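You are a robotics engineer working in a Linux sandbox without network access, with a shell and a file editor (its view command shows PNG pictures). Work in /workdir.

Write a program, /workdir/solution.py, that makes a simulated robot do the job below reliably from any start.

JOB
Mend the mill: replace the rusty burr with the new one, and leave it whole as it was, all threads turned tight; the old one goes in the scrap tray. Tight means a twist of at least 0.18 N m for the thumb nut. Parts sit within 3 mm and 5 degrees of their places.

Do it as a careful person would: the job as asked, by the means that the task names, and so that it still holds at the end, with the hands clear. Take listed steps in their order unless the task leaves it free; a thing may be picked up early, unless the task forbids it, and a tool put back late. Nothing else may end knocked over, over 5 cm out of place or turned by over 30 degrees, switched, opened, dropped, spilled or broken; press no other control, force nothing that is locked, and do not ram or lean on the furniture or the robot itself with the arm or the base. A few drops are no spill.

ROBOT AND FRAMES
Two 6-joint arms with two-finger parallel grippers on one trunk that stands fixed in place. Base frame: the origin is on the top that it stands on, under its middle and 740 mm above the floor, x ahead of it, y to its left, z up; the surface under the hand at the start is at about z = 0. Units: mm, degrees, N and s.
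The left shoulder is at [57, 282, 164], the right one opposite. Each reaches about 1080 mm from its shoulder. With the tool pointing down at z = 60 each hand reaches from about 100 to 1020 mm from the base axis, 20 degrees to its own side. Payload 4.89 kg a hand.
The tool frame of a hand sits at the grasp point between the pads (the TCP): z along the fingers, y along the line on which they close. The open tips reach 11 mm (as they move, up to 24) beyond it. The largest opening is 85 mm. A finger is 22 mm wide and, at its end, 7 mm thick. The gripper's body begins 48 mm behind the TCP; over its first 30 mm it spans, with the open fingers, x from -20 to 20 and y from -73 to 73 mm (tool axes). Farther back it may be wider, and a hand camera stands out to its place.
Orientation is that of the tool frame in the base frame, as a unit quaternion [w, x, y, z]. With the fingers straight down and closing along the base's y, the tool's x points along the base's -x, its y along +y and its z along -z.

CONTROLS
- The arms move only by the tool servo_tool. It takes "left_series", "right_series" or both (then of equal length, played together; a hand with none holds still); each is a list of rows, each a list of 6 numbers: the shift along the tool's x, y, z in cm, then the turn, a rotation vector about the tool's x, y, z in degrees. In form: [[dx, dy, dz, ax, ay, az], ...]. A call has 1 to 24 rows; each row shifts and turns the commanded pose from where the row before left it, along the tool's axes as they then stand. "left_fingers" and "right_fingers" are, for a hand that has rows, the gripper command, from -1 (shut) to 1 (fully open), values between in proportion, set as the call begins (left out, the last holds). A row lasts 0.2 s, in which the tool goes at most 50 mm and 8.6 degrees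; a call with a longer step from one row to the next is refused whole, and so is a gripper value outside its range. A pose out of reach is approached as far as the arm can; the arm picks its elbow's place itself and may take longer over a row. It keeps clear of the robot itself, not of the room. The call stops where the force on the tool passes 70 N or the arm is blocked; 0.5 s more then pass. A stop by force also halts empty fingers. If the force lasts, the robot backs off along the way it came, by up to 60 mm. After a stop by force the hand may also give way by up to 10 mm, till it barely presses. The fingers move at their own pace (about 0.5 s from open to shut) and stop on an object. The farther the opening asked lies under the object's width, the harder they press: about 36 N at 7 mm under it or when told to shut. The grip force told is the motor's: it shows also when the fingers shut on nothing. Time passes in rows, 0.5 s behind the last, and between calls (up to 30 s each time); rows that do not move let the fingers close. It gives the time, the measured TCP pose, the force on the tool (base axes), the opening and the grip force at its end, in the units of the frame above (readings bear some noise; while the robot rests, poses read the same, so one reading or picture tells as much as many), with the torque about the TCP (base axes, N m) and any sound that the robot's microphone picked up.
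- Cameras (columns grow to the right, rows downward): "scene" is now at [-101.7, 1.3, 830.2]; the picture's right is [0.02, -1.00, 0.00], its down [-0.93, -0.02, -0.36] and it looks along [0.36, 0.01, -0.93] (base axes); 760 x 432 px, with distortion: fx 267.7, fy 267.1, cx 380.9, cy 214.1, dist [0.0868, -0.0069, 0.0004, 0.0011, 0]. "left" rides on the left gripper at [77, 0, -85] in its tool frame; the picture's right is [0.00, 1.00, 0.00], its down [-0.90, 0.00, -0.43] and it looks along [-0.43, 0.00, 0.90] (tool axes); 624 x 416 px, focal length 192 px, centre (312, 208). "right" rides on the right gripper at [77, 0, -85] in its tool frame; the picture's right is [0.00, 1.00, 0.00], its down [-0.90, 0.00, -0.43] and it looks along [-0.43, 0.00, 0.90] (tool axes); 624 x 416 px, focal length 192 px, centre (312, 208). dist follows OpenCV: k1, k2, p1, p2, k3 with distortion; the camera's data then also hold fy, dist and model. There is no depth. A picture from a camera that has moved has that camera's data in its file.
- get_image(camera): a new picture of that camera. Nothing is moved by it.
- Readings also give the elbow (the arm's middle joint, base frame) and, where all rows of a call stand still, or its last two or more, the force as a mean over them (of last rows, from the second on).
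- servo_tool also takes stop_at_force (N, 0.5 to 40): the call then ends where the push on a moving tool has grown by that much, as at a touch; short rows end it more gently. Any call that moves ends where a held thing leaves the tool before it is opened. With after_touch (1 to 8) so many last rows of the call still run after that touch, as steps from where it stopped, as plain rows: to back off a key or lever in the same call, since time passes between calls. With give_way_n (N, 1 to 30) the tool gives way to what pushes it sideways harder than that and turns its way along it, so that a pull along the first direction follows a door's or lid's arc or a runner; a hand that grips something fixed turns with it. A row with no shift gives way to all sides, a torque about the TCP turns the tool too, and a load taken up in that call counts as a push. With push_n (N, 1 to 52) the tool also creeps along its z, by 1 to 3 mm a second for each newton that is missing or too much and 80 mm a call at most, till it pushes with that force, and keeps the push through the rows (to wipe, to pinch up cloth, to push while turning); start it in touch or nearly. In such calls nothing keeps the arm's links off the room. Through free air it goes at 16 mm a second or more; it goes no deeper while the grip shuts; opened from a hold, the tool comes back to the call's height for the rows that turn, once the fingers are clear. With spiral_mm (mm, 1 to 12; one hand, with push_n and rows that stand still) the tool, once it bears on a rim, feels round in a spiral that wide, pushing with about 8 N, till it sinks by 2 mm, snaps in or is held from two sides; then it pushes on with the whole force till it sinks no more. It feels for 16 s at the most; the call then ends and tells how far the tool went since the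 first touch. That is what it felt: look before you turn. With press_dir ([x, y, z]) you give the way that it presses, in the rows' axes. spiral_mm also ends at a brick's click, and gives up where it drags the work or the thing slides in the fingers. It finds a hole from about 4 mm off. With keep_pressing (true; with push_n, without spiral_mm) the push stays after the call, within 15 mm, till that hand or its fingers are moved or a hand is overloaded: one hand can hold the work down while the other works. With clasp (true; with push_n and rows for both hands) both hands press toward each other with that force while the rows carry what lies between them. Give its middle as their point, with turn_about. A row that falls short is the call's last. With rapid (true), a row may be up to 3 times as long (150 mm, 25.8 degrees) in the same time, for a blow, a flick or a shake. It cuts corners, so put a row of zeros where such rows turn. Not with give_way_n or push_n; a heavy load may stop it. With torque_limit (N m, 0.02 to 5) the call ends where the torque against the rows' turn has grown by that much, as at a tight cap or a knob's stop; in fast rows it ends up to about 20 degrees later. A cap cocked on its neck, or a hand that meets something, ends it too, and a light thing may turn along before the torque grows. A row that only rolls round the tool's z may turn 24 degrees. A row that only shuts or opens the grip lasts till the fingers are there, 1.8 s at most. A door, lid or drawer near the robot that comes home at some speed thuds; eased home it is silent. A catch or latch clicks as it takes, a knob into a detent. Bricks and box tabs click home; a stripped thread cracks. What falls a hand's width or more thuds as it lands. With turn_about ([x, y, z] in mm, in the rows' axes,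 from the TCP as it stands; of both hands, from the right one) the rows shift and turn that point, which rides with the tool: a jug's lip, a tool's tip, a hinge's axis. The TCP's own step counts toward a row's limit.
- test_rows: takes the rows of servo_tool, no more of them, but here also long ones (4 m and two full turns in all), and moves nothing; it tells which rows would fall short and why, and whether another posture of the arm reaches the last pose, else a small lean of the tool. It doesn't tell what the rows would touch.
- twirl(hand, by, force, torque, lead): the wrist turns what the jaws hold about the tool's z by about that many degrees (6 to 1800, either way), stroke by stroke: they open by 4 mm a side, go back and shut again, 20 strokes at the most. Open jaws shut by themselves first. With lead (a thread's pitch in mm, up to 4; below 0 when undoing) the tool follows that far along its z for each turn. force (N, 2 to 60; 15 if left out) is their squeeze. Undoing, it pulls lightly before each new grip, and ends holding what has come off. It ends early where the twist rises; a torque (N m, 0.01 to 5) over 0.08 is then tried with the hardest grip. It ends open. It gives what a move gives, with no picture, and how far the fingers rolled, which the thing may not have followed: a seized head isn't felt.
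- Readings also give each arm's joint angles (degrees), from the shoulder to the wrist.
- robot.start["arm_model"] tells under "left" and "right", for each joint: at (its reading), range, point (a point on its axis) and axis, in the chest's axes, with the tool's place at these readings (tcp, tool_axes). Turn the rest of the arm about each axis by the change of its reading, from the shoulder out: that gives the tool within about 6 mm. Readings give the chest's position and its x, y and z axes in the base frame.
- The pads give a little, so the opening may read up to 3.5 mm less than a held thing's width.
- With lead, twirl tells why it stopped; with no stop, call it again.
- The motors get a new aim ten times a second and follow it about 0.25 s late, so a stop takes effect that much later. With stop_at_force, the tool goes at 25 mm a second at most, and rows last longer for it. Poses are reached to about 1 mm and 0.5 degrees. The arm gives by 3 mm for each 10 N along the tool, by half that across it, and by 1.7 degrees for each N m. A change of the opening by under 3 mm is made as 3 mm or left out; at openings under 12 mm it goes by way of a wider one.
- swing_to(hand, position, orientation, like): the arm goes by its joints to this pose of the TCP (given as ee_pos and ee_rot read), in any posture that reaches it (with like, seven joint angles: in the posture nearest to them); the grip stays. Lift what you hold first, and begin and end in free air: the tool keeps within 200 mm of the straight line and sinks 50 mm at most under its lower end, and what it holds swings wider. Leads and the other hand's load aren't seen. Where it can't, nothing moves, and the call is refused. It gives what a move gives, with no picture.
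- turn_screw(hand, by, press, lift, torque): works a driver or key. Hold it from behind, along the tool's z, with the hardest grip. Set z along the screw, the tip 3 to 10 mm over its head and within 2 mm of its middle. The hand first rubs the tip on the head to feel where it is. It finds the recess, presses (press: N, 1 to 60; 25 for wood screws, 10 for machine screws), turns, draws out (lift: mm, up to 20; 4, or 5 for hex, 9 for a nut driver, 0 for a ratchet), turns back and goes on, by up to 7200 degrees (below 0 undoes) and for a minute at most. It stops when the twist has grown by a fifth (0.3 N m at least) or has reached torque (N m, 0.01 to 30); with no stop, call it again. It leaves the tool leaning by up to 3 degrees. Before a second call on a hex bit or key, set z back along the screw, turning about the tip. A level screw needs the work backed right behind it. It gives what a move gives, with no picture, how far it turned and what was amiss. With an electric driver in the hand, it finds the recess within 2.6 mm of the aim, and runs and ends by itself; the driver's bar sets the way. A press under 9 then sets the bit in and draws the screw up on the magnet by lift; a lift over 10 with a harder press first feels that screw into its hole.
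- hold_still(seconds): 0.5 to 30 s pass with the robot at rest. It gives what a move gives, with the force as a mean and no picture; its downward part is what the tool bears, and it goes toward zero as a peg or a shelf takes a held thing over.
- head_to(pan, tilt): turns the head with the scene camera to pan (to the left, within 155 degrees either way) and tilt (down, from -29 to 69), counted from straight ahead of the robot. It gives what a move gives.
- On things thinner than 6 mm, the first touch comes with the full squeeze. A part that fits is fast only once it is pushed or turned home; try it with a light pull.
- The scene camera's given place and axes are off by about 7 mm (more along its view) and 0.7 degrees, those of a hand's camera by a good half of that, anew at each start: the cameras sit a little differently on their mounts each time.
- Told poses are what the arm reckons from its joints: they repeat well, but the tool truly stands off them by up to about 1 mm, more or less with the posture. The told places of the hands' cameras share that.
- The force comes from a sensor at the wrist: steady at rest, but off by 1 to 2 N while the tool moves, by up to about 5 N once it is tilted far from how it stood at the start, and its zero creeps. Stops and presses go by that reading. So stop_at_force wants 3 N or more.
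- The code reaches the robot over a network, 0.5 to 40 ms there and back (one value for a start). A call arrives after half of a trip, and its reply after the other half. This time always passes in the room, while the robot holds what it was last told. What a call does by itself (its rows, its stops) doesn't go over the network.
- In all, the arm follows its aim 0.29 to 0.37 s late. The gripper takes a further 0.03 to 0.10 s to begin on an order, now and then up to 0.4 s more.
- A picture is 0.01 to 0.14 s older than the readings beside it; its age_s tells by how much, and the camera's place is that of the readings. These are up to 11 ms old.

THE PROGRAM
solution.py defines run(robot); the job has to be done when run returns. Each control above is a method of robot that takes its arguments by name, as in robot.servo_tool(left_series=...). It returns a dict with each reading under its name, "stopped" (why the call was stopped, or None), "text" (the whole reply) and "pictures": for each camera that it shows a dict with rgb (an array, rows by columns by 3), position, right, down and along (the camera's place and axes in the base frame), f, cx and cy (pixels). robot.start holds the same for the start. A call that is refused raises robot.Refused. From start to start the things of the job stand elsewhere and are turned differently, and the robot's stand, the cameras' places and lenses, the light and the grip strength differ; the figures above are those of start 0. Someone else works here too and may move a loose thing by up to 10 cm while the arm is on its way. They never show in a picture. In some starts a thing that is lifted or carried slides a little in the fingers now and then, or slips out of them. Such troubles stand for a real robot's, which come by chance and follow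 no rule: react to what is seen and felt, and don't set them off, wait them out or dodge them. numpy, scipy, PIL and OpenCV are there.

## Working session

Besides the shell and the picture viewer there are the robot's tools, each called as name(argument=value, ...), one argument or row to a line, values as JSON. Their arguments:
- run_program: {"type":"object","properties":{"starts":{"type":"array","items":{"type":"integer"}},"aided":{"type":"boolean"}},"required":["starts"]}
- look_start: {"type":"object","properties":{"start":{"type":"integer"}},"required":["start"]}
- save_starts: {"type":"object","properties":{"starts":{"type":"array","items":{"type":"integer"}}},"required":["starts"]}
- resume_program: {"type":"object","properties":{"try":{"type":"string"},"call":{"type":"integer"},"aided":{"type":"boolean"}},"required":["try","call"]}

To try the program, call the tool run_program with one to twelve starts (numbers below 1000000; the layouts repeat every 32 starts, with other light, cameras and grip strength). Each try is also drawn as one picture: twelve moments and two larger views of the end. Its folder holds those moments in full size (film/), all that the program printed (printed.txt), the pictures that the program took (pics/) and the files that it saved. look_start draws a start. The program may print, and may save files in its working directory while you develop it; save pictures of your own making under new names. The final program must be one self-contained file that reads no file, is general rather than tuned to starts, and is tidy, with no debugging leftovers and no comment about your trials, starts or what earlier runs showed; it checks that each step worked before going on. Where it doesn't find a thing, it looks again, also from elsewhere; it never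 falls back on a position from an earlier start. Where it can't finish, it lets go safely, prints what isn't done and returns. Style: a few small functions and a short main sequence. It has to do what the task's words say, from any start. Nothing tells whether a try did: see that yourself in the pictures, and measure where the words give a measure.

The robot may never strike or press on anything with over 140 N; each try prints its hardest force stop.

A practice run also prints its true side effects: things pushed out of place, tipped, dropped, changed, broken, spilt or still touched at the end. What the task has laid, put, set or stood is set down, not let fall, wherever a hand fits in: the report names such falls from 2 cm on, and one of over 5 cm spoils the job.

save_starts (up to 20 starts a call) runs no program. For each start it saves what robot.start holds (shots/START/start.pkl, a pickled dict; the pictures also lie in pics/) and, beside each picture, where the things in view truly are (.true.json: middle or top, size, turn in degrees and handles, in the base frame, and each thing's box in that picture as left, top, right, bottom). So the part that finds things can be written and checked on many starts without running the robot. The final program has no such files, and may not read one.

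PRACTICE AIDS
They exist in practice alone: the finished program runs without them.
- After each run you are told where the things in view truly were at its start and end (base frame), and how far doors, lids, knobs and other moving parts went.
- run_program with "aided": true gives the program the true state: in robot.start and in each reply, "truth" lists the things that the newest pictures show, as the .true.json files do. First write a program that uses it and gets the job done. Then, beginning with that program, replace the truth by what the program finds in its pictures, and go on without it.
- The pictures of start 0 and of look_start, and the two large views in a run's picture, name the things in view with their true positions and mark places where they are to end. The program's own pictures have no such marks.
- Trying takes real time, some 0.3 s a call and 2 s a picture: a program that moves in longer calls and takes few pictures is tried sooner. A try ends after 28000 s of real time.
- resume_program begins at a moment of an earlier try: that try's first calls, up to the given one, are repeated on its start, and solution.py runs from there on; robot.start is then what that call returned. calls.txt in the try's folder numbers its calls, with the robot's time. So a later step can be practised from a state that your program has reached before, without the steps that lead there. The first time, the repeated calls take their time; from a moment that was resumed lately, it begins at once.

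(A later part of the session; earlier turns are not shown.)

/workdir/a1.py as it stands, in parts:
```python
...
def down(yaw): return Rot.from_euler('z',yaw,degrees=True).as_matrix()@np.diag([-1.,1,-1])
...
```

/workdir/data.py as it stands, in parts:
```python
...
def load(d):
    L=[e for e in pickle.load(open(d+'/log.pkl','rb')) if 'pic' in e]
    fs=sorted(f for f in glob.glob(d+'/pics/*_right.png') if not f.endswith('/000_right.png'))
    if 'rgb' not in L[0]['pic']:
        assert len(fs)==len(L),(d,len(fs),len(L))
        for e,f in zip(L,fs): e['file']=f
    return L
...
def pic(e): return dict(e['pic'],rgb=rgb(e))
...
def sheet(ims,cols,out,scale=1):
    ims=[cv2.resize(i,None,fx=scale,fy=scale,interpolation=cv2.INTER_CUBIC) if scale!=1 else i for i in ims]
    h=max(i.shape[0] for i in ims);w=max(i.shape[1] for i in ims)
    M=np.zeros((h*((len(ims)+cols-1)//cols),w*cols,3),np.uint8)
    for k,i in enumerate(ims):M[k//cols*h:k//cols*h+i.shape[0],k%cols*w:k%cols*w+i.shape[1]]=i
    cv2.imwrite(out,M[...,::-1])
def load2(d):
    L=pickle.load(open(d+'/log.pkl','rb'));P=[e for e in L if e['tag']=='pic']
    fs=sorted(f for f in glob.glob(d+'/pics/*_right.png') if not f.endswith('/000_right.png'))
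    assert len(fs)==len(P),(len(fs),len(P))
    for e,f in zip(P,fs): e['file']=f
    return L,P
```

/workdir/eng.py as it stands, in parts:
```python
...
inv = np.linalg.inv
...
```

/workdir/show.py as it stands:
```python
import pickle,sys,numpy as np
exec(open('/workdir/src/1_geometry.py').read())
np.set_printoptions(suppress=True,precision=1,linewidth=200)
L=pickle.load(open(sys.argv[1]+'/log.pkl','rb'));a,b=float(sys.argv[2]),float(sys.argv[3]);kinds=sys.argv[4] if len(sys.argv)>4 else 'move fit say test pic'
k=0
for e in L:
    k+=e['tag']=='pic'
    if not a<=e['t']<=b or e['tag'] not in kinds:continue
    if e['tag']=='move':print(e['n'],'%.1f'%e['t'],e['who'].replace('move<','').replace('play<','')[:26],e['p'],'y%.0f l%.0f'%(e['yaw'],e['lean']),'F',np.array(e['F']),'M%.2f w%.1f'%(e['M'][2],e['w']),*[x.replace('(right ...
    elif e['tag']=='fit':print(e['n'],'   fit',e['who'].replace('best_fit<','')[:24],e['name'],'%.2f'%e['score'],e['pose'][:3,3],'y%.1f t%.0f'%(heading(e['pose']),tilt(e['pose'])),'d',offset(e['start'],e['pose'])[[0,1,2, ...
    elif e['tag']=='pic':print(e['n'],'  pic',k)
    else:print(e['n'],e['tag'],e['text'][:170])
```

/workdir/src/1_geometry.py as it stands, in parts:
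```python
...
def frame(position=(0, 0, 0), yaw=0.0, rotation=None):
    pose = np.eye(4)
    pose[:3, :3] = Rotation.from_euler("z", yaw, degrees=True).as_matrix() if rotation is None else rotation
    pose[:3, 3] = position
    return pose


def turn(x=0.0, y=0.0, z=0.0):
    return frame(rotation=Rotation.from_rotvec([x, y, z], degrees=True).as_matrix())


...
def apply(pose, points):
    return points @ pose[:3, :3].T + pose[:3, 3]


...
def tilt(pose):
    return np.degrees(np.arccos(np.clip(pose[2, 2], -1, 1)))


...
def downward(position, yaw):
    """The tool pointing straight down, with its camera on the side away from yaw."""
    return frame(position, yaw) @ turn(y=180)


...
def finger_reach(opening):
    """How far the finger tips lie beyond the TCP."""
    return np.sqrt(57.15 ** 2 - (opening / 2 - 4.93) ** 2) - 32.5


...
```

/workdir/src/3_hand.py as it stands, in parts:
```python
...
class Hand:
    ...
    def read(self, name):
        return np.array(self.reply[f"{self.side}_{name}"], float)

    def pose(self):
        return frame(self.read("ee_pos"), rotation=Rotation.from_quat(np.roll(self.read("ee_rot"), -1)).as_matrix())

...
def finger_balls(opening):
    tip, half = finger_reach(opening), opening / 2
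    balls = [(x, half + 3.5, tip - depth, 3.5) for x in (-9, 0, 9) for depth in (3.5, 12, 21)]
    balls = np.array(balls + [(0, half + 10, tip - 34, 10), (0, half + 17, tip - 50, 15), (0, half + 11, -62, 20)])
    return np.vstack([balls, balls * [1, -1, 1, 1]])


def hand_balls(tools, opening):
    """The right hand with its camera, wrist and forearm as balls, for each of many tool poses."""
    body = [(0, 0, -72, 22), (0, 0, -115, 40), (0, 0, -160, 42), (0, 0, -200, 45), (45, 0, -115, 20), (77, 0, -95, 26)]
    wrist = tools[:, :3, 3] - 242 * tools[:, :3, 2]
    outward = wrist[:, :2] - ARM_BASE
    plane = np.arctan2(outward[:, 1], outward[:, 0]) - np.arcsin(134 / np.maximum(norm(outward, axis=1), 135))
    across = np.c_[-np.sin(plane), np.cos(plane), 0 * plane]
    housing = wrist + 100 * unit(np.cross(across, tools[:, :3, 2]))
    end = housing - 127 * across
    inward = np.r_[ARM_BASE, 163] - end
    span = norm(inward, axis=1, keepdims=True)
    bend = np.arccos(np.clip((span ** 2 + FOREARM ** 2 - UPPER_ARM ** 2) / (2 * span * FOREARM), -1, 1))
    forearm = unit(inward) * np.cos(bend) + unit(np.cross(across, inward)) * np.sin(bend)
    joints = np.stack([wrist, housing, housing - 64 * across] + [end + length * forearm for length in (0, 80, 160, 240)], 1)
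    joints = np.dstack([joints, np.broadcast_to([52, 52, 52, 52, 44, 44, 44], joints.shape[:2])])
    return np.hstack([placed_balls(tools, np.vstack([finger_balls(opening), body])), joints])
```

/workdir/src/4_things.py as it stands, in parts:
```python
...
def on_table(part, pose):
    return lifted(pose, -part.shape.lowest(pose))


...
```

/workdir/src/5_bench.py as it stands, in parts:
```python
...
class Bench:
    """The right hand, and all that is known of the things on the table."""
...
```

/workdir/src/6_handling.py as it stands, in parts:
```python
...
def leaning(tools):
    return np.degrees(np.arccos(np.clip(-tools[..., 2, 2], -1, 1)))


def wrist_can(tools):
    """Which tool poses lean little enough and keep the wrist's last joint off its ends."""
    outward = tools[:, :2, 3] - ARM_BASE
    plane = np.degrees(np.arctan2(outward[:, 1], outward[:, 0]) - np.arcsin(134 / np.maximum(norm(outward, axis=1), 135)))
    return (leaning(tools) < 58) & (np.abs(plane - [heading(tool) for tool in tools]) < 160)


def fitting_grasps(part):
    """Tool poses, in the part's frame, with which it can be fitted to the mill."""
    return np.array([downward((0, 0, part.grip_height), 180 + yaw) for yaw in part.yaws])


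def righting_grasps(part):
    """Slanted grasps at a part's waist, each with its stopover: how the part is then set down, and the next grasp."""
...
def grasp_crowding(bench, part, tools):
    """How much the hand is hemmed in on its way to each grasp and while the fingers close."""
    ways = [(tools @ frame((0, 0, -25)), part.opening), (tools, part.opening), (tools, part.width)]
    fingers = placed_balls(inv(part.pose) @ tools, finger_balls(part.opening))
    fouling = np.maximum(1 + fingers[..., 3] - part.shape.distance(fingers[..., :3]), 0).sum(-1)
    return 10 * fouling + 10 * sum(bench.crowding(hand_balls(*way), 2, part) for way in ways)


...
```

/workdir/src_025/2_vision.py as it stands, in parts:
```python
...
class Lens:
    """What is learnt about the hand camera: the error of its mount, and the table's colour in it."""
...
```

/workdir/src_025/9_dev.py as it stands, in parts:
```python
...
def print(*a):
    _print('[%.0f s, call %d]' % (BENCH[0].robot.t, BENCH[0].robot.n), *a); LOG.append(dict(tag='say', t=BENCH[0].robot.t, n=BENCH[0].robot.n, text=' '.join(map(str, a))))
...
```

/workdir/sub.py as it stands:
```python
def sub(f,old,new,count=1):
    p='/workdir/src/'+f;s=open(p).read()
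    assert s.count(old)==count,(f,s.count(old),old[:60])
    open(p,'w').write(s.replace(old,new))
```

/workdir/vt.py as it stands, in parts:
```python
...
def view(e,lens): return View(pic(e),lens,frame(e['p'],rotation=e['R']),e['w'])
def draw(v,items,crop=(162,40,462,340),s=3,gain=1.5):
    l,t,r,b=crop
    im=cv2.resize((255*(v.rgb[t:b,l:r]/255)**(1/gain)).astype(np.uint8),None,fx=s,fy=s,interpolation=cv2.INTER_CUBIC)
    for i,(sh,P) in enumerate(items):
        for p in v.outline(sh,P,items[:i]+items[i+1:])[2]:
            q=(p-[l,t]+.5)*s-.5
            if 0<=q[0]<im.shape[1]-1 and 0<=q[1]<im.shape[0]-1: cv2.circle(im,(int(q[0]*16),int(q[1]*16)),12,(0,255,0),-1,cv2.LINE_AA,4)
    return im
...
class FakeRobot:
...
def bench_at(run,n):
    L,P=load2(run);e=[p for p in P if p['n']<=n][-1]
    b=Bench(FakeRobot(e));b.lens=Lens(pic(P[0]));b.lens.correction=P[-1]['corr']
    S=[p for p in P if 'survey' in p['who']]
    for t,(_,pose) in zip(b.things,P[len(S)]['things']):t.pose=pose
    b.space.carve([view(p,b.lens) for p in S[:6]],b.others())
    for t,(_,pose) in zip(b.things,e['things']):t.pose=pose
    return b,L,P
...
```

View /workdir/pics/n1.png

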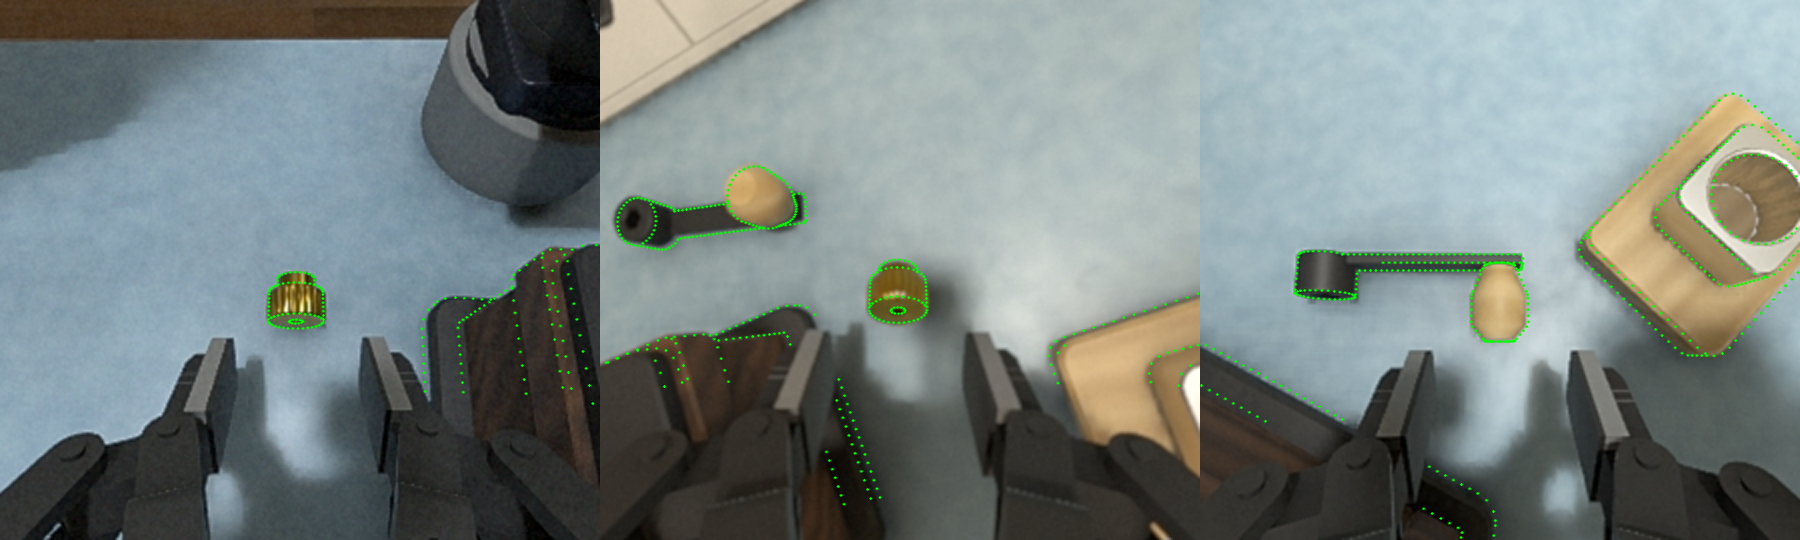

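```bash
cd /workdir && ls runs | sed 's/_.*//' | uniq -c | tail -12 | tr '\n' ' '; cat > ns.py <<'E'
import pickle,sys,glob,numpy as np
exec(open('/workdir/src/1_geometry.py').read())
for r in sys.argv[1:]:
    try:L=pickle.load(open(r+'/log.pkl','rb'))
    except Exception:continue
    for i,e in enumerate(L):
        if e['tag']=='say' and 'slipped' in e['text']:
            M=[x for x in L[:i] if x['tag']=='move'][-2:]
            F=[x for x in L[i:] if x['tag']=='fit' and x['who'].startswith('track<approach')][:1]
            print(r[5:],e['n'],e['text'][18:28],M[1]['who'][5:24],M[0]['p'].round(),M[1]['p'].round(),'->',F and (F[0]['pose'][:3,3].round(),round(tilt(F[0]['pose']))))
E
python3 ns.py runs/02[3-7]_*
```

```text
      4 017       8 018      12 019       2 020       1 021       1 022      12 023       1 024      12 025       1 026      12 027      12 028 023_start10 28 crank slip move<travel [121. -76. 205.] [121. -76.  43.] -> []
023_start11 125 thumb nut  move<travel [256. 166. 155.] [255. 165.  44.] -> (array([253., 167.,   0.]), 0)
023_start11 176 thumb nut  move<travel [272. 160.  43.] [272. 160.  96.] -> (array([225., -21.,  16.]), 101)
023_start11 597 crank slip move<lift_off [300.  -1.  25.] [301.  -0.  42.] -> (array([314.,   1.,   0.]), 0)
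023_start5 75 thumb nut  move<travel [162. -10. 157.] [ 263. -125.  157.] -> []
025_start16 75 thumb nut  move<arrive [149.  87. 157.] [136. -15. 157.] -> []
025_start9 281 thumb nut  move<arrive [284. 226.  44.] [283. 226. 162.] -> (array([243., 222.,   1.]), 5)
025_start9 398 thumb nut  insert<fit_part [211. 146. 144.] [211. 145. 142.] -> (array([205., 127.,  93.]), 3)
027_start10 77 thumb nut  move<arrive [197.  16. 157.] [197.  16. 187.] -> (array([198.,  15., 110.]), 2)
027_start10 214 new burr s move<arrive [ 224. -130.   72.] [ 225. -130.  218.] -> []
027_start12 227 thumb nut  move<arrive [ 373. -104.   44.] [ 374. -104.  162.] -> (array([322., -48.,   8.]), 64)
027_start16 28 crank slip move<arrive [169. 148. 205.] [288.  93. 205.] -> (array([245., 131.,  13.]), 93)
027_start21 162 rusty burr move<lift_off [140.  88. 115.] [140.  88. 149.] -> (array([139.,  87.,  78.]), 2)
027_start26 289 thumb nut  move<arrive [283. 212.  43.] [284. 211. 162.] -> (array([325., 216.,  20.]), 180)
027_start26 370 thumb nut  move<arrive [ 310. -164.   53.] [ 311. -170.   54.] -> (array([ 321., -172.,    8.]), 63)
027_start30 164 rusty burr move<arrive [236. 300. 121.] [236. 300.  60.] -> (array([236., 303.,   4.]), 1)
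027_start30 214 new burr s move<arrive [ 242. -172.   72.] [ 242. -171.  198.] -> (array([ 242., -172.,   20.]), 0)
027_start31 393 crank slip move<arrive [313. 113.  41.] [314. 113. 206.] -> (array([299., 154.,  12.]), 76)
```

```bash
cd /workdir && cat runs/028_start6/printed.txt | cut -c1-130;  python3 - <<'E'
import pickle,numpy as np
exec(open('/workdir/src/1_geometry.py').read())
L=pickle.load(open('runs/028_start6/log.pkl','rb'))
for e in L:
    if e['tag']=='fit' and e['n']>437: print(e['n'],e['who'][:30],'%.2f'%e['score'],e['pose'][:3,3].round(),round(tilt(e['pose'])))
    if e['tag']=='pic' and e['n']>437: print('   pic',e['n'],e['p'].round(),[ (t['centre'],t['tilt'],t['yaw']) for t in e['truth'] if t['name']=='red hopper' and 'centre' in t])
E
cat runs/028_start23/printed.txt | cut -c1-130
```

```text
[70 s, call 29] DROP crank [297. -26. 205.]
[72 s, call 30] Trying again: the crank slipped out of the fingers.
[271 s, call 127] DROP thumb nut [296. -89. 158.]
[273 s, call 128] Trying again: the thumb nut slipped out of the fingers.
[521 s, call 270] DROP hopper [221.  88. 219.]
[522 s, call 271] Trying again: the hopper slipped out of the fingers.
[692 s, call 360] DROP new burr [170. -56.  62.]
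[694 s, call 362] Trying again: the new burr slipped out of the fingers.
[832 s, call 436] DROP hopper [246.  22. 220.]
[834 s, call 437] Trying again: the hopper slipped out of the fingers.
[1140 s, call 533] Stopped: the hopper was not found. Not done: fitting the hopper, tightening a thumb nut, tightening a thumb nut
   pic 440 [246.  22. 220.] [([245.0, 8.0, 29.0], 17, 4.0)]
   pic 442 [246.  22. 220.] [([245.0, 8.0, 29.0], 17, 4.0)]
   pic 445 [246.  22. 220.] [([245.0, 8.0, 29.0], 17, 4.0)]
445 sightings<find_loose<bring 0.03 [246.  23. 182.] 0
   pic 448 [279.   7. 107.] [([245.0, 8.0, 29.0], 17, 4.0)]
   pic 452 [281.   8. 108.] [([245.0, 8.0, 29.0], 17, 4.0)]
   pic 454 [280.   9. 108.] [([245.0, 8.0, 29.0], 17, 4.0)]
454 fit_lying<sightings<find_loose 0.29 [248.  -2.  13.] 28
   pic 457 [ 308. -251.   99.] [([245.0, 8.0, 29.0], 17, 4.0)]
   pic 461 [ 308. -251.  100.] [([245.0, 8.0, 29.0], 17, 4.0)]
   pic 465 [ 308. -251.  111.] [([245.0, 8.0, 29.0], 17, 4.0)]
465 fit_lying<sightings<find_loose 0.07 [ 208. -376.   45.] 180
   pic 468 [241.  60. 219.] [([245.0, 8.0, 29.0], 17, 4.0)]
   pic 470 [240.  60. 220.] [([245.0, 8.0, 29.0], 17, 4.0)]
   pic 473 [240.  60. 220.] [([245.0, 8.0, 29.0], 17, 4.0)]
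473 sightings<find_loose<bring 0.04 [246.  23. 182.] 0
   pic 476 [216.  -1. 127.] [([245.0, 8.0, 29.0], 17, 4.0)]
   pic 479 [216.   1. 108.] [([245.0, 8.0, 29.0], 17, 4.0)]
   pic 483 [215.  -0. 108.] [([245.0, 8.0, 29.0], 17, 4.0)]
483 fit_lying<sightings<find_loose 0.28 [248.  -2.  13.] 27
   pic 485 [ 314. -258.  108.] [([245.0, 8.0, 29.0], 17, 4.0)]
   pic 489 [ 313. -257.  109.] [([245.0, 8.0, 29.0], 17, 4.0)]
   pic 493 [ 312. -258.  108.] [([245.0, 8.0, 29.0], 17, 4.0)]
493 fit_lying<sightings<find_loose 0.07 [ 210. -390.   30.] 89
   pic 496 [ 330. -170.  220.] [([245.0, 8.0, 29.0], 17, 4.0)]
   pic 498 [ 331. -170.  220.] [([245.0, 8.0, 29.0], 17, 4.0)]
   pic 500 [ 331. -170.  220.] [([245.0, 8.0, 29.0], 17, 4.0)]
500 sightings<find_loose<bring 0.08 [246.  22. 182.] 1
   pic 503 [256.   1. 107.] [([245.0, 8.0, 29.0], 17, 4.0)]
   pic 507 [256.  -0. 108.] [([245.0, 8.0, 29.0], 17, 4.0)]
   pic 510 [256.  -0. 108.] [([245.0, 8.0, 29.0], 17, 4.0)]
510 fit_lying<sightings<find_loose 0.30 [248.  -2.  13.] 27
   pic 513 [219. 199. 220.] [([245.0, 8.0, 29.0], 17, 4.0)]
   pic 516 [220. 201. 220.] [([245.0, 8.0, 29.0], 17, 4.0)]
   pic 519 [220. 199. 220.] [([245.0, 8.0, 29.0], 17, 4.0)]
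519 sightings<find_loose<bring 0.03 [247.  23. 183.] 0
   pic 523 [393.   8. 289.] [([245.0, 8.0, 29.0], 17, 4.0)]
   pic 528 [391.   2. 287.] [([245.0, 8.0, 29.0], 17, 4.0)]
   pic 533 [396.  -5. 298.] [([245.0, 8.0, 29.0], 17, 4.0)]
533 fit_lying<sightings<find_loose 0.11 [405.  45.  58.] 180
[293 s, call 145] DROP hopper [282. 172. 218.]
[294 s, call 146] Trying again: the hopper slipped out of the fingers.
[448 s, call 220] Trying again: the rusty burr slipped out of the fingers.
[539 s, call 257] Trying again: the fingers missed the rusty burr.
[651 s, call 313] Trying again: the fingers met something on their way to the rusty burr.
[757 s, call 368] Trying again: the fingers met something on their way to the rusty burr.
[836 s, call 397] Trying again: the fingers met something on their way to the rusty burr.
[914 s, call 426] Trying again: the fingers met something on their way to the rusty burr.
[950 s, call 447] Stopped: the rusty burr could not be handled. Not done: putting the rusty burr in the scrap tray, fitting the ne
```

```bash
cd /workdir && cat > v1.py <<'E'
# pictures at given calls, with a logged fit drawn in
from vt import *
ims=[]
for a in sys.argv[1:]:
    r,ns=a.split(':');r='runs/'+r;L,P=load2(r);lens=Lens(pic(P[0]));lens.correction=P[-1]['corr']
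    B=Bench(FakeRobot(P[0]))
    for n in map(int,ns.split(',')):
        e=[p for p in P if p['n']<=n][-1];v=view(e,lens)
        items=[(t.shape,p) for t,(_,p) in zip(B.things,e['things']) if p is not None]
        if any(p is None for _,p in e['things']):
            f=[x for x in L if x['tag']=='fit' and x['n']>=e['n']][0]
            items.append(([t.shape for t in B.things if t.name==f['name']][0],f['pose']))
        ims.append(draw(v,items,(162,60,462,330),2,1.2))
sheet(ims,3,'pics/n1.png')
E
python3 v1.py 028_start6:448,452,454 028_start23:218,254,311; python3 show.py runs/028_start23 440 452 "move say fit";python3 show.py runs/028_start23 520 545 "move say fit"
```

```text
217 442.3 move [190.6 252.8 240.3] y65 l0 F [-0.2  0.  -1.5] M0.01 w46.0
218 443.3 move [190.7 252.9 239.8] y65 l0 F [-0.1 -0.2 -1.6] M0.01 w46.0
220 447.7 move [190.9 252.7 239.8] y-50 l0 F [ 0.1 -0.2  0.5] M0.01 w0.0 heard: thud stopped in row 15 : the held thing left the tool
220 say Trying again: the rusty burr slipped out of the fingers.
221 449.4 grip [190.9 252.8 239.7] y-50 l0 F [0.  0.1 0.3] M0.02 w85.2
222 451.0 move [191.  253.6 239.6] y-50 l0 F [-0.3 -0.2  0. ] M0.01 w85.2
223 452.0 move [190.9 253.8 220.2] y-50 l0 F [-0.3 -0.4  0.7] M0.04 w85.2
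250 523.3 move [177.1 303.3  88.6] y98 l10 F [-0.2  0.   0.3] M0.01 w64.4 right hand out of reach, approached as far as the arm can: row 14 (row 14: the arm would meet the other arm; s
251 525.0 move [175.6 305.   88.1] y122 l8 F [-0.2  0.3  0.3] M0.03 w64.4
252 528.2 move [170.7 301.6  88.3] y194 l19 F [-0.9  0.3  0.4] M0.03 w64.4
253 529.3 move [170.6 301.7  79.3] y194 l19 F [-1.1  0.1  1.2] M0.04 w64.4
254    fit track<approach<fetch rusty burr 0.45 [161.2 301.   28.6] y-4.1 t91 d [ 1.7  0.1 -0.  -0.3]
255 531.0 move [169.9 300.4  71.5] y193 l19 F [-1.1  0.8  0.6] M0.07 w64.4
256 533.5 move [156.9 299.6  35.7] y193 l19 F [-0.8  0.   0.7] M0.02 w64.4
257 539.4 grip [157.4 299.7  36.2] y193 l20 F [-0.4  1.4  3.6] M0.05 w49.7
257 say Trying again: the fingers missed the rusty burr.
258 540.7 grip [157.4 299.2  35.5] y193 l20 F [-1.4  0.1  0.8] M0.03 w58.4
259 542.4 move [172.4 300.7  78.3] y193 l20 F [-0.7 -0.2  0.3] M-0.01 w58.4
260 544.0 move [172.6 300.8 199.5] y193 l20 F [-1.1  0.1  0.1] M0.01 w58.4
```

View /workdir/pics/n1.png

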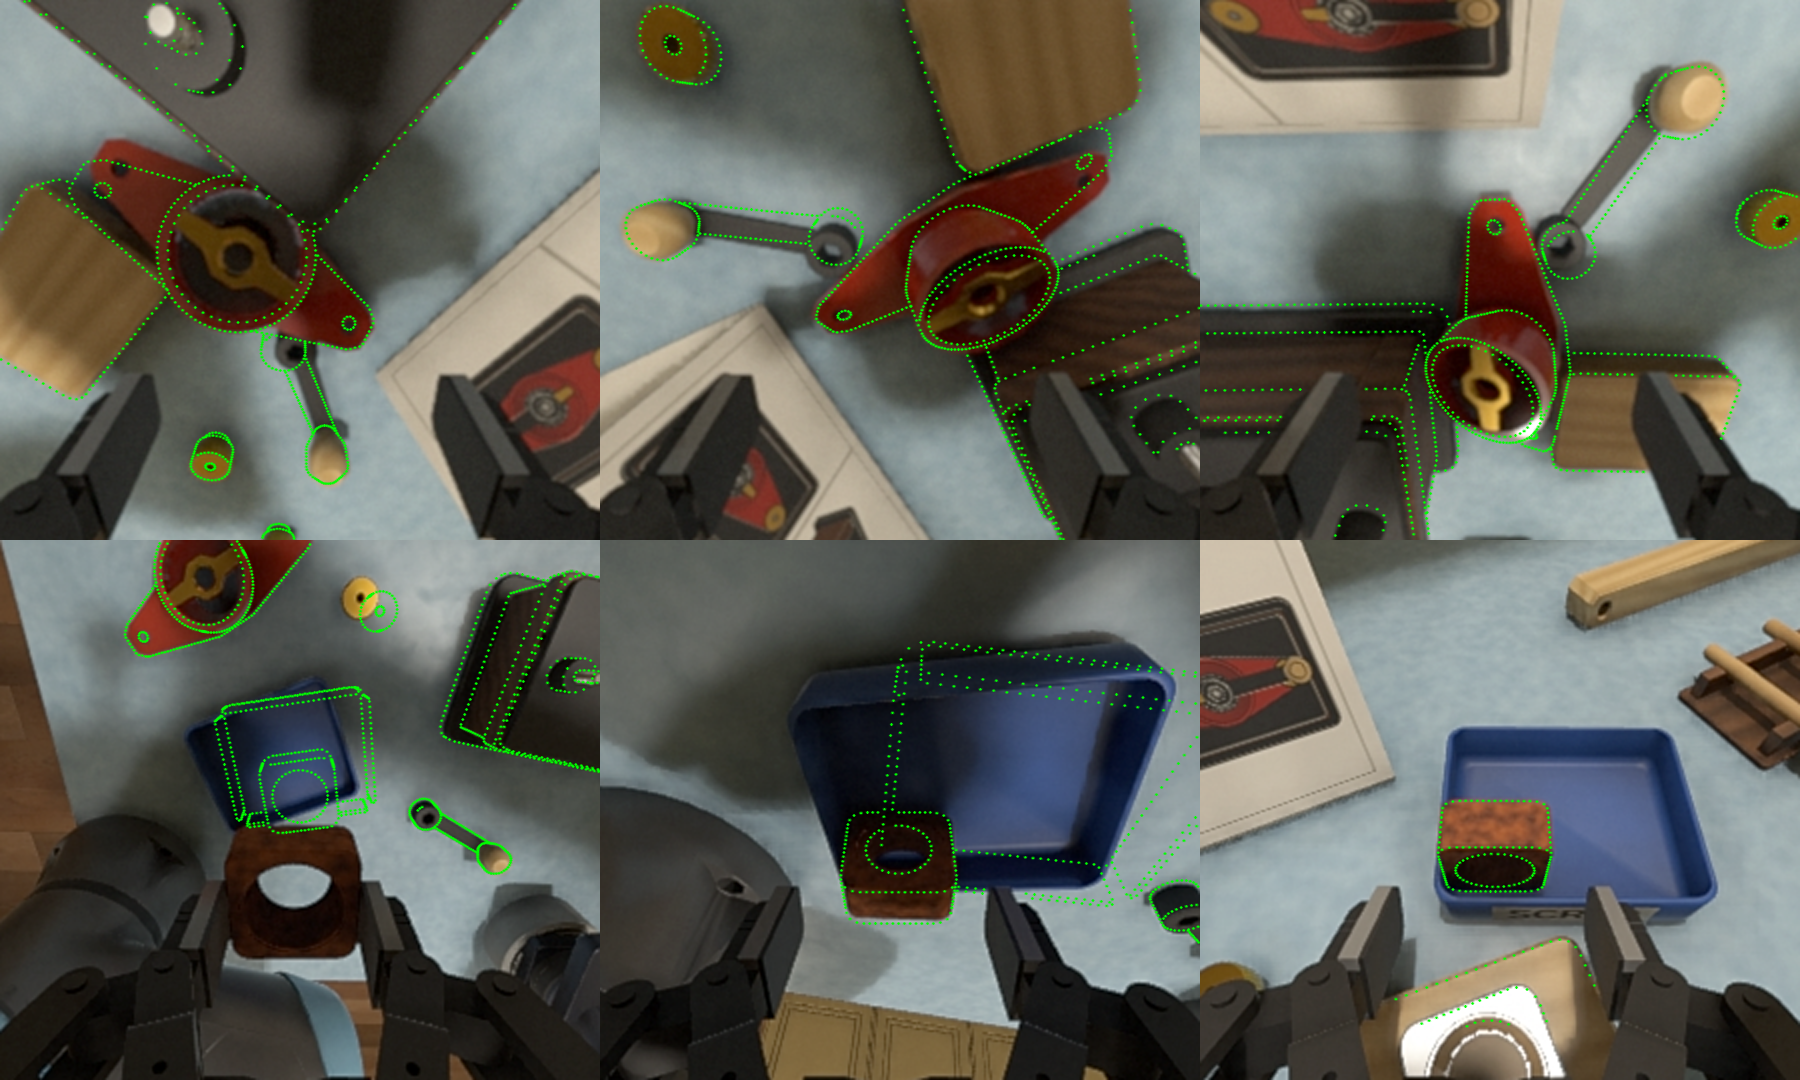

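```bash
cd /workdir && cp -r src src_028 && python3 - <<'E'
from sub import sub
sub('3_hand.py','''    balls = np.array(balls + [(0, half + 10, tip - 34, 10), (0, half + 17, tip - 50, 15), (0, half + 11, -62, 20)])
''','''    linkage = np.linspace((0, half + 21, tip - 49, 14), (0, 57 + half / 8, -64 - half / 2, 16), 4)
    balls = np.vstack([balls, (0, half + 10, tip - 34, 11), (0, half + 4, tip - 58, 20), (0, 32, -80, 20), linkage])
''')
sub('3_hand.py','''    body = [(0, 0, -72, 22), (0, 0, -115, 40), (0, 0, -160, 42), (0, 0, -200, 45), (45, 0, -115, 20), (77, 0, -95, 26)]
''','''    body = [(0, 0, -z, radius) for z, radius in ((72, 22), (112, 42), (135, 45), (165, 46), (200, 48))]
    body += [(45, 0, -115, 22), (77, 0, -95, 28)]
''')
E
cat > mc.py <<'E'
# for every logged fall: the least cost of each kind of grasp
from vt import *
def rough(part):
    w=apply(part.pose,part.waist);tip=finger_reach(part.width)
    return np.array([downward(w,yaw)@turn(y=lean)@frame((sh,0,bite-tip)) for yaw in range(-75,196,15) for lean in (0,20,-20,35,-35,50,-50) for bite in (6,2) for sh in (0,6,-6)])
for r in sys.argv[1:]:
    L,P=load2(r);seen=[]
    for i,e in enumerate(L):
        if e['tag']=='say' and ('slipped' in e['text'] or 'not stay' in e['text']):
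            F=[x for x in L[i:] if x['tag']=='fit' and x['who'].startswith('fit_lying')]
            A=[x for x in L[i:] if x['tag']=='pic' and x['who'].startswith('look<approach')]
            if A: b,_,_=bench_at(r,A[0]['n']);n=A[0]['n']
            else: b,_,_=bench_at(r,P[-1]['n']);n=1e9
            F=[x for x in F if x['n']<n]
            if not F:continue
            f=max(F,key=lambda x:x['score'])
            part=min([t for t in b.things if t.name==f['name']],key=lambda t:0 if t.pose is None else norm(t.pose[:3,3]-f['pose'][:3,3]))
            if part.pose is None:part.pose=f['pose']
            def best(T,extra=0):
                c=np.where(wrist_can(T),grasp_crowding(b,part,T)+extra,9999);return c.min()
            g,s,c=righting_grasps(part);down=hand_balls(s[:,0]@g,part.width)
            out=[best(part.pose@fitting_grasps(part)),best(part.pose@g,200*np.maximum(0.5+down[...,3]-down[...,2],0).sum(-1)),best(rough(part))]
            part.opening-=8;out+=[best(part.pose@g,200*np.maximum(0.5+down[...,3]-down[...,2],0).sum(-1)),best(rough(part))]
            if min(out[:2])>5:print(r[5:],e['n'],part.name,apply(part.pose,part.waist).round(),round(tilt(part.pose)),np.round(out),flush=True)
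            else:print('.',end='')
E
python3 gb.py 028_start13:106 028_start24:286 028_start3:52; time python3 mc.py runs/028_* runs/027_*
```

```text
028_start13:106 thumb nut tool [243. -84.  31.] lean 30 cost 335
  stop short [ -0.6   0.5 -10.8] F tool [ 1.7  0.3 -0.1] M tool [-0.3   0.06  0.13]
   goal mill -5.7 ball[  0. -54. -59.]; hopper -2.8 ball[  0. -60. -74.] space 15
   stop mill -2.0 ball[ -0. -48. -43.]; hopper -1.4 ball[  0. -60. -74.] space 0
028_start24:286 thumb nut tool [ 120. -121.   26.] lean 45 cost 442
  stop short [ -1.    0.  -25.8] F tool [ 1.8 -1.6  0.7] M tool [-0.19 -0.27  0.04]
   goal mill -10.9 ball[ -0.  60. -75.]; hopper 4.8 ball[ -0.  60. -75.] space 41
   stop mill -4.9 ball[ -0.  54. -59.]; hopper 5.7 ball[ -0.  54. -59.] space 42
028_start3:52 crank tool [243. -64.  32.] lean 34 cost 305
  stop short [ 0.8 -1.3 -5.4] F tool [-1.   1.7  0.3] M tool [ 0.15  0.15 -0.09]
   goal mill -5.7 ball[  0. -60. -74.]; hopper 3.7 ball[   0.    0. -135.]; thumb nut -0.5 ball[   0.    0. -165.] space 56
   stop mill -1.3 ball[  0. -60. -74.]; hopper 1.4 ball[   0.    0. -135.]; thumb nut 3.8 ball[   0.    0. -135.] space 54
.....028_start0 657 crank [322. 150.  23.] 0 [341.  47.   0.  42.   0.]
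028_start10 129 thumb nut [374. 256.   7.] 180 [9999.  157.    0.  157.    0.]
....028_start17 30 crank [71. -3. 13.] 92 [9999.   69.    0.   75.   12.]
.....028_start21 489 thumb nut [156. 242.  14.] 64 [9999.  250.    0.  177.    0.]
....028_start24 234 thumb nut [168. 166.   7.] 180 [9999.  180.    0.  182.    0.]
028_start28 129 thumb nut [216.  91.  12.] 90 [9999.  119.    0.   64.    0.]
028_start28 233 rusty burr [256. 224.  15.] 0 [189. 267.  43. 131.  24.]
.028_start28 454 thumb nut [340.  20.  12.] 91 [9999.  279.    8.  127.    4.]
..028_start3 155 thumb nut [ 42. 238.  13.] 0 [9999.   71.    0.   61.    0.]
.028_start6 128 thumb nut [246. -83.   7.] 180 [9999.  155.    0.  155.    0.]
.........027_start10 214 new burr [365.  15.  21.] 121 [9999. 3131. 1930. 3270. 2084.]
..027_start21 162 rusty burr [140.  87.  89.] 2 [33. 27. 17. 27. 17.]
027_start26 289 thumb nut [326. 215.   7.] 180 [9999.  177.    0.  177.    0.]
....
real	7m31.414s
user	11m43.346s
sys	0m51.346s
```

```bash
cd /workdir && diff -r src src_028; cat > u1.py <<'E'
from vt import *
b,_,_=bench_at('runs/028_start6',127)
part=b.nuts[0]
for nm,R in (('up',turn()),('180',turn(x=180)),('90',turn(x=90)),('61',turn(x=61))):
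    part.pose=on_table(part,frame((150,-250,0))@R)
    g,s,c=righting_grasps(part);down=hand_balls(s[:,0]@g,part.width);T=part.pose@g
    d=200*np.maximum(0.5+down[...,3]-down[...,2],0).sum(-1);k=grasp_crowding(b,part,T)
    tot=np.where(wrist_can(T),c+d+k,1e5)
    for i in tot.argsort()[:2]:
        B=down[i];j=(B[:,2]-B[:,3]).argmin()
        print(nm,'lean %.0f base %.0f down %.0f crowd %.0f rest tilt %.0f'%(leaning(T[i]),c[i],d[i],k[i],tilt(s[i,0])),apply(inv(s[i,0]@g[i]),B[j,:3]).round(),(B[j,2]-B[j,3]).round(1))
E
python3 u1.py
```

```text
diff -r src/3_hand.py src_028/3_hand.py
110,111c110
<     linkage = np.linspace((0, half + 21, tip - 49, 14), (0, 57 + half / 8, -64 - half / 2, 16), 4)
<     balls = np.vstack([balls, (0, half + 10, tip - 34, 11), (0, half + 4, tip - 58, 20), (0, 32, -80, 20), linkage])
---
>     balls = np.array(balls + [(0, half + 10, tip - 34, 10), (0, half + 17, tip - 50, 15), (0, half + 11, -62, 20)])
117,118c116
<     body = [(0, 0, -z, radius) for z, radius in ((72, 22), (112, 42), (135, 45), (165, 46), (200, 48))]
<     body += [(45, 0, -115, 22), (77, 0, -95, 28)]
---
>     body = [(0, 0, -72, 22), (0, 0, -115, 40), (0, 0, -160, 42), (0, 0, -200, 45), (45, 0, -115, 20), (77, 0, -95, 26)]
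up lean 10 base -10 down 0 crowd 0 rest tilt 0 [-9. 16. 21.] 2.8
up lean 55 base -9 down 0 crowd 0 rest tilt 0 [-9. 16. 21.] 0.5
180 lean 45 base 26 down 154 crowd 0 rest tilt 90 [ 9. 16. 21.] 0.1
180 lean 45 base 26 down 154 crowd 0 rest tilt 90 [ 9. 16. 21.] 0.1
90 lean 55 base 17 down 0 crowd 0 rest tilt 90 [-9. 16. 21.] 1.9
90 lean 55 base 23 down 0 crowd 0 rest tilt 90 [-9. 16. 21.] 3.6
61 lean 49 base 10 down 0 crowd 0 rest tilt 90 [-9. 16. 21.] 2.7
61 lean 49 base 12 down 0 crowd 0 rest tilt 90 [-9. 16. 21.] 4.1
```

```bash
cd /workdir && python3 - <<'E'
import pickle,numpy as np
exec(open('/workdir/src/1_geometry.py').read())
def story(r,a,b):
    L=pickle.load(open('runs/'+r+'/log.pkl','rb'));last=None
    for e in L:
        if not a<=e['n']<=b:continue
        if e['tag']=='pic':last=e
        if e['tag']=='fit' and e['who'].startswith(('track<approach','track<set_down','fit_lying')):
            nm={'crank':'mill crank','hopper':'red hopper'}.get(e['name'],e['name'])
            T=[t for t in last['truth'] if t['name']==nm and 'centre' in t]
            t=min(T,key=lambda t:norm(t['centre']-e['pose'][:3,3])) if T else None
            print(e['n'],e['who'][:14],e['name'],'%.2f'%e['score'],e['pose'][:3,3].round(),round(tilt(e['pose'])),'true',t and (t['centre'],t['tilt']))
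        if e['tag']=='say':print(e['n'],e['text'])
story('028_start21',170,490)
E
python3 - <<'E'
import pickle,numpy as np
for r in ('028_start10','028_start19'):
    L=pickle.load(open('/workdir/runs/'+r+'/log.pkl','rb'));prev=None
    for e in L:
        if e['tag']=='pic':
            T=[t for t in e['truth'] if 'leaflet' in t['name'] and 'centre' in t]
            if T:
                c=np.array(T[0]['centre'])
                if prev is not None and abs(c-prev[1]).max()>1.5:print(r,prev[0],e['n'],prev[1],c,T[0].get('yaw'))
                prev=e['n'],c
E
```

```text
174 DROP thumb nut [203. 130. 188.]
175 Trying again: the thumb nut slipped out of the fingers.
195 fit_lying<sigh thumb nut 0.41 [282. 136.  20.] 180 true None
204 fit_lying<sigh thumb nut 0.51 [139.  95. 123.] 30 true None
214 fit_lying<sigh thumb nut 0.55 [125. 151. 105.] 0 true None
228 fit_lying<sigh thumb nut 0.48 [140.  87. 121.] 0 true None
238 fit_lying<sigh thumb nut 0.50 [125. 151. 105.] 0 true None
257 fit_lying<sigh thumb nut 0.16 [107.  58.  12.] 89 true None
265 fit_lying<sigh thumb nut 0.24 [128.  95. 150.] 36 true None
279 fit_lying<sigh thumb nut 0.35 [140.  95. 124.] 30 true None
284 track<approach thumb nut 0.17 [282. 136.  20.] 180 true None
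303 fit_lying<sigh thumb nut 0.44 [282. 136.  20.] 180 true None
309 track<approach thumb nut 0.17 [282. 137.  20.] 180 true None
329 fit_lying<sigh thumb nut 0.43 [282. 136.  20.] 180 true None
334 track<approach thumb nut 0.23 [282. 136.  20.] 180 true None
355 fit_lying<sigh thumb nut 0.38 [283. 135.  -0.] 0 true None
380 fit_lying<sigh thumb nut 0.08 [139. 488.   9.] 67 true None
407 fit_lying<sigh thumb nut 0.19 [135.  71. 172.] 180 true None
417 fit_lying<sigh thumb nut 0.07 [ 72. 151.  12.] 90 true None
429 track<approach thumb nut 0.35 [281. 137.  -0.] 0 true None
443 track<set_down thumb nut 0.31 [252. 165.  -0.] 0 true ([255.0, 166.0, 10.0], 180)
446 track<approach mill 0.66 [140.  87.  -0.] 0 true None
446 track<approach thumb nut 0.51 [126. 151. 104.] 0 true ([125.0, 152.0, 114.0], 0)
488 DROP thumb nut [240. 210. 158.]
489 Trying again: the thumb nut slipped out of the fingers.
028_start10 247 271 [435. -21. 133.] [437. -21. 133.] -97.0
028_start10 366 396 [437. -21. 133.] [464. -25. 133.] -101.0
028_start19 271 280 [424. 178. 133.] [435. 179. 133.] -89.0
028_start19 339 343 [435. 179. 133.] [445. 177. 133.] -87.0
028_start19 368 373 [445. 177. 133.] [441. 181. 133.] -87.0
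```

```bash
cd /workdir && python3 v1.py 028_start21:189,192,195,284,429,443; python3 show.py runs/028_start19 0 9999 "move say" | awk '$1>=271 && $1<=280 || $1>=339 && $1<=343' | cut -c1-150; grep -n . runs/028_start19/printed.txt | cut -c1-120; python3 show.py runs/028_start10 0 9999 "move say" | awk '$1>=366 && $1<=396' | cut -c1-130 | awk '{print}' | head -24
```

```text
272 517.6 move [ 374.6 -135.    53.5] y89 l0 F [-0.5 -0.5 -1.2] M0.01 w60.1
273 519.6 move [ 374.6 -135.2  220.5] y89 l0 F [-0.2 -0.3 -1.4] M0.00 w60.1
274 520.9 move [316.1 -33.6 220.6] y85 l0 F [ 0.1 -0.7 -0.9] M0.02 w60.1
275 522.4 move [296.6  -0.8 221.1] y84 l0 F [-0.1 -0.8  0.8] M0.01 w85.3 heard: thud
275 say DROP hopper [297.   0. 221.]
276 524.1 move [296.8  -0.4 221. ] y84 l0 F [-0.2 -0.7  0.6] M0.02 w0.0
276 say Trying again: the hopper slipped out of the fingers.
277 525.5 grip [296.8  -0.4 220.9] y84 l0 F [-0.2 -0.9  1. ] M0.02 w85.0
278 529.2 move [296.   -0.8 220.9] y180 l0 F [-0.3 -0.6  0.8] M0.01 w85.0
279 530.2 move [295.8  -0.8 219.7] y180 l0 F [ 0.  -0.7  0.9] M0.01 w85.0
340 726.9 move [219.8 200.1 290.2] y-50 l0 F [-0.2 -0.7  0.5] M0.00 w85.0
341 729.3 move [399.  -25.1 290.4] y-50 l0 F [-0.2 -0.5  1.1] M0.01 w85.0
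342 731.4 move [398.9 -24.6 159.7] y-50 l0 F [-1.3 -0.6  2.8] M0.04 w85.3
1:[68 s, call 29] DROP crank [204. 159. 206.]
2:[69 s, call 30] Trying again: the crank slipped out of the fingers.
3:[522 s, call 275] DROP hopper [297.   0. 221.]
4:[524 s, call 276] Trying again: the hopper slipped out of the fingers.
5:[1152 s, call 565] DROP crank [198. 169. 206.]
6:[1154 s, call 566] Trying again: the crank slipped out of the fingers.
7:[1434 s, call 704] The mill is mended.
367 719.0 move [229.6 162.9  86.1] y212 l9 F [-1.4 -1.6 -0.5] M-0.02 w78.5
368 721.6 move [232.2 167.9  48.1] y212 l9 F [-1.  -1.4 -0.4] M0.00 w78.5
369 723.1 grip [232.4 167.8  48.3] y212 l9 F [-0.2 -2.  -0.2] M0.00 w58.9
370 724.8 move [232.6 168.   63.1] y212 l9 F [-1.1 -1.3 -2.9] M-0.02 w58.9
390 729.1 move [232.2 168.1 162.8] y212 l9 F [-1.1 -1.3 -2.9] M-0.02 w58.9
391 733.9 move [227.5 399.4 163.6] y120 l55 F [-1.7 -2.3 -3.8] M-0.27 w58.9
392 735.8 move [227.6 399.4  55.7] y120 l55 F [-1.5 -1.8 -3.3] M-0.20 w58.9 the right forearm leant on something, up to 12 N
393 737.1 move [227.9 399.9  50.7] y120 l55 F [-1.1 -2.1 -3.8] M-0.22 w58.9 the right forearm leant on something, up to 6 N stoppe
394 738.4 grip [227.8 400.1  51.2] y120 l55 F [-1.8 -2.3 -2. ] M-0.27 w78.5
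395 740.0 move [246.3 368.3  76.5] y120 l55 F [-1.7 -1.7 -2.1] M-0.23 w78.5
```

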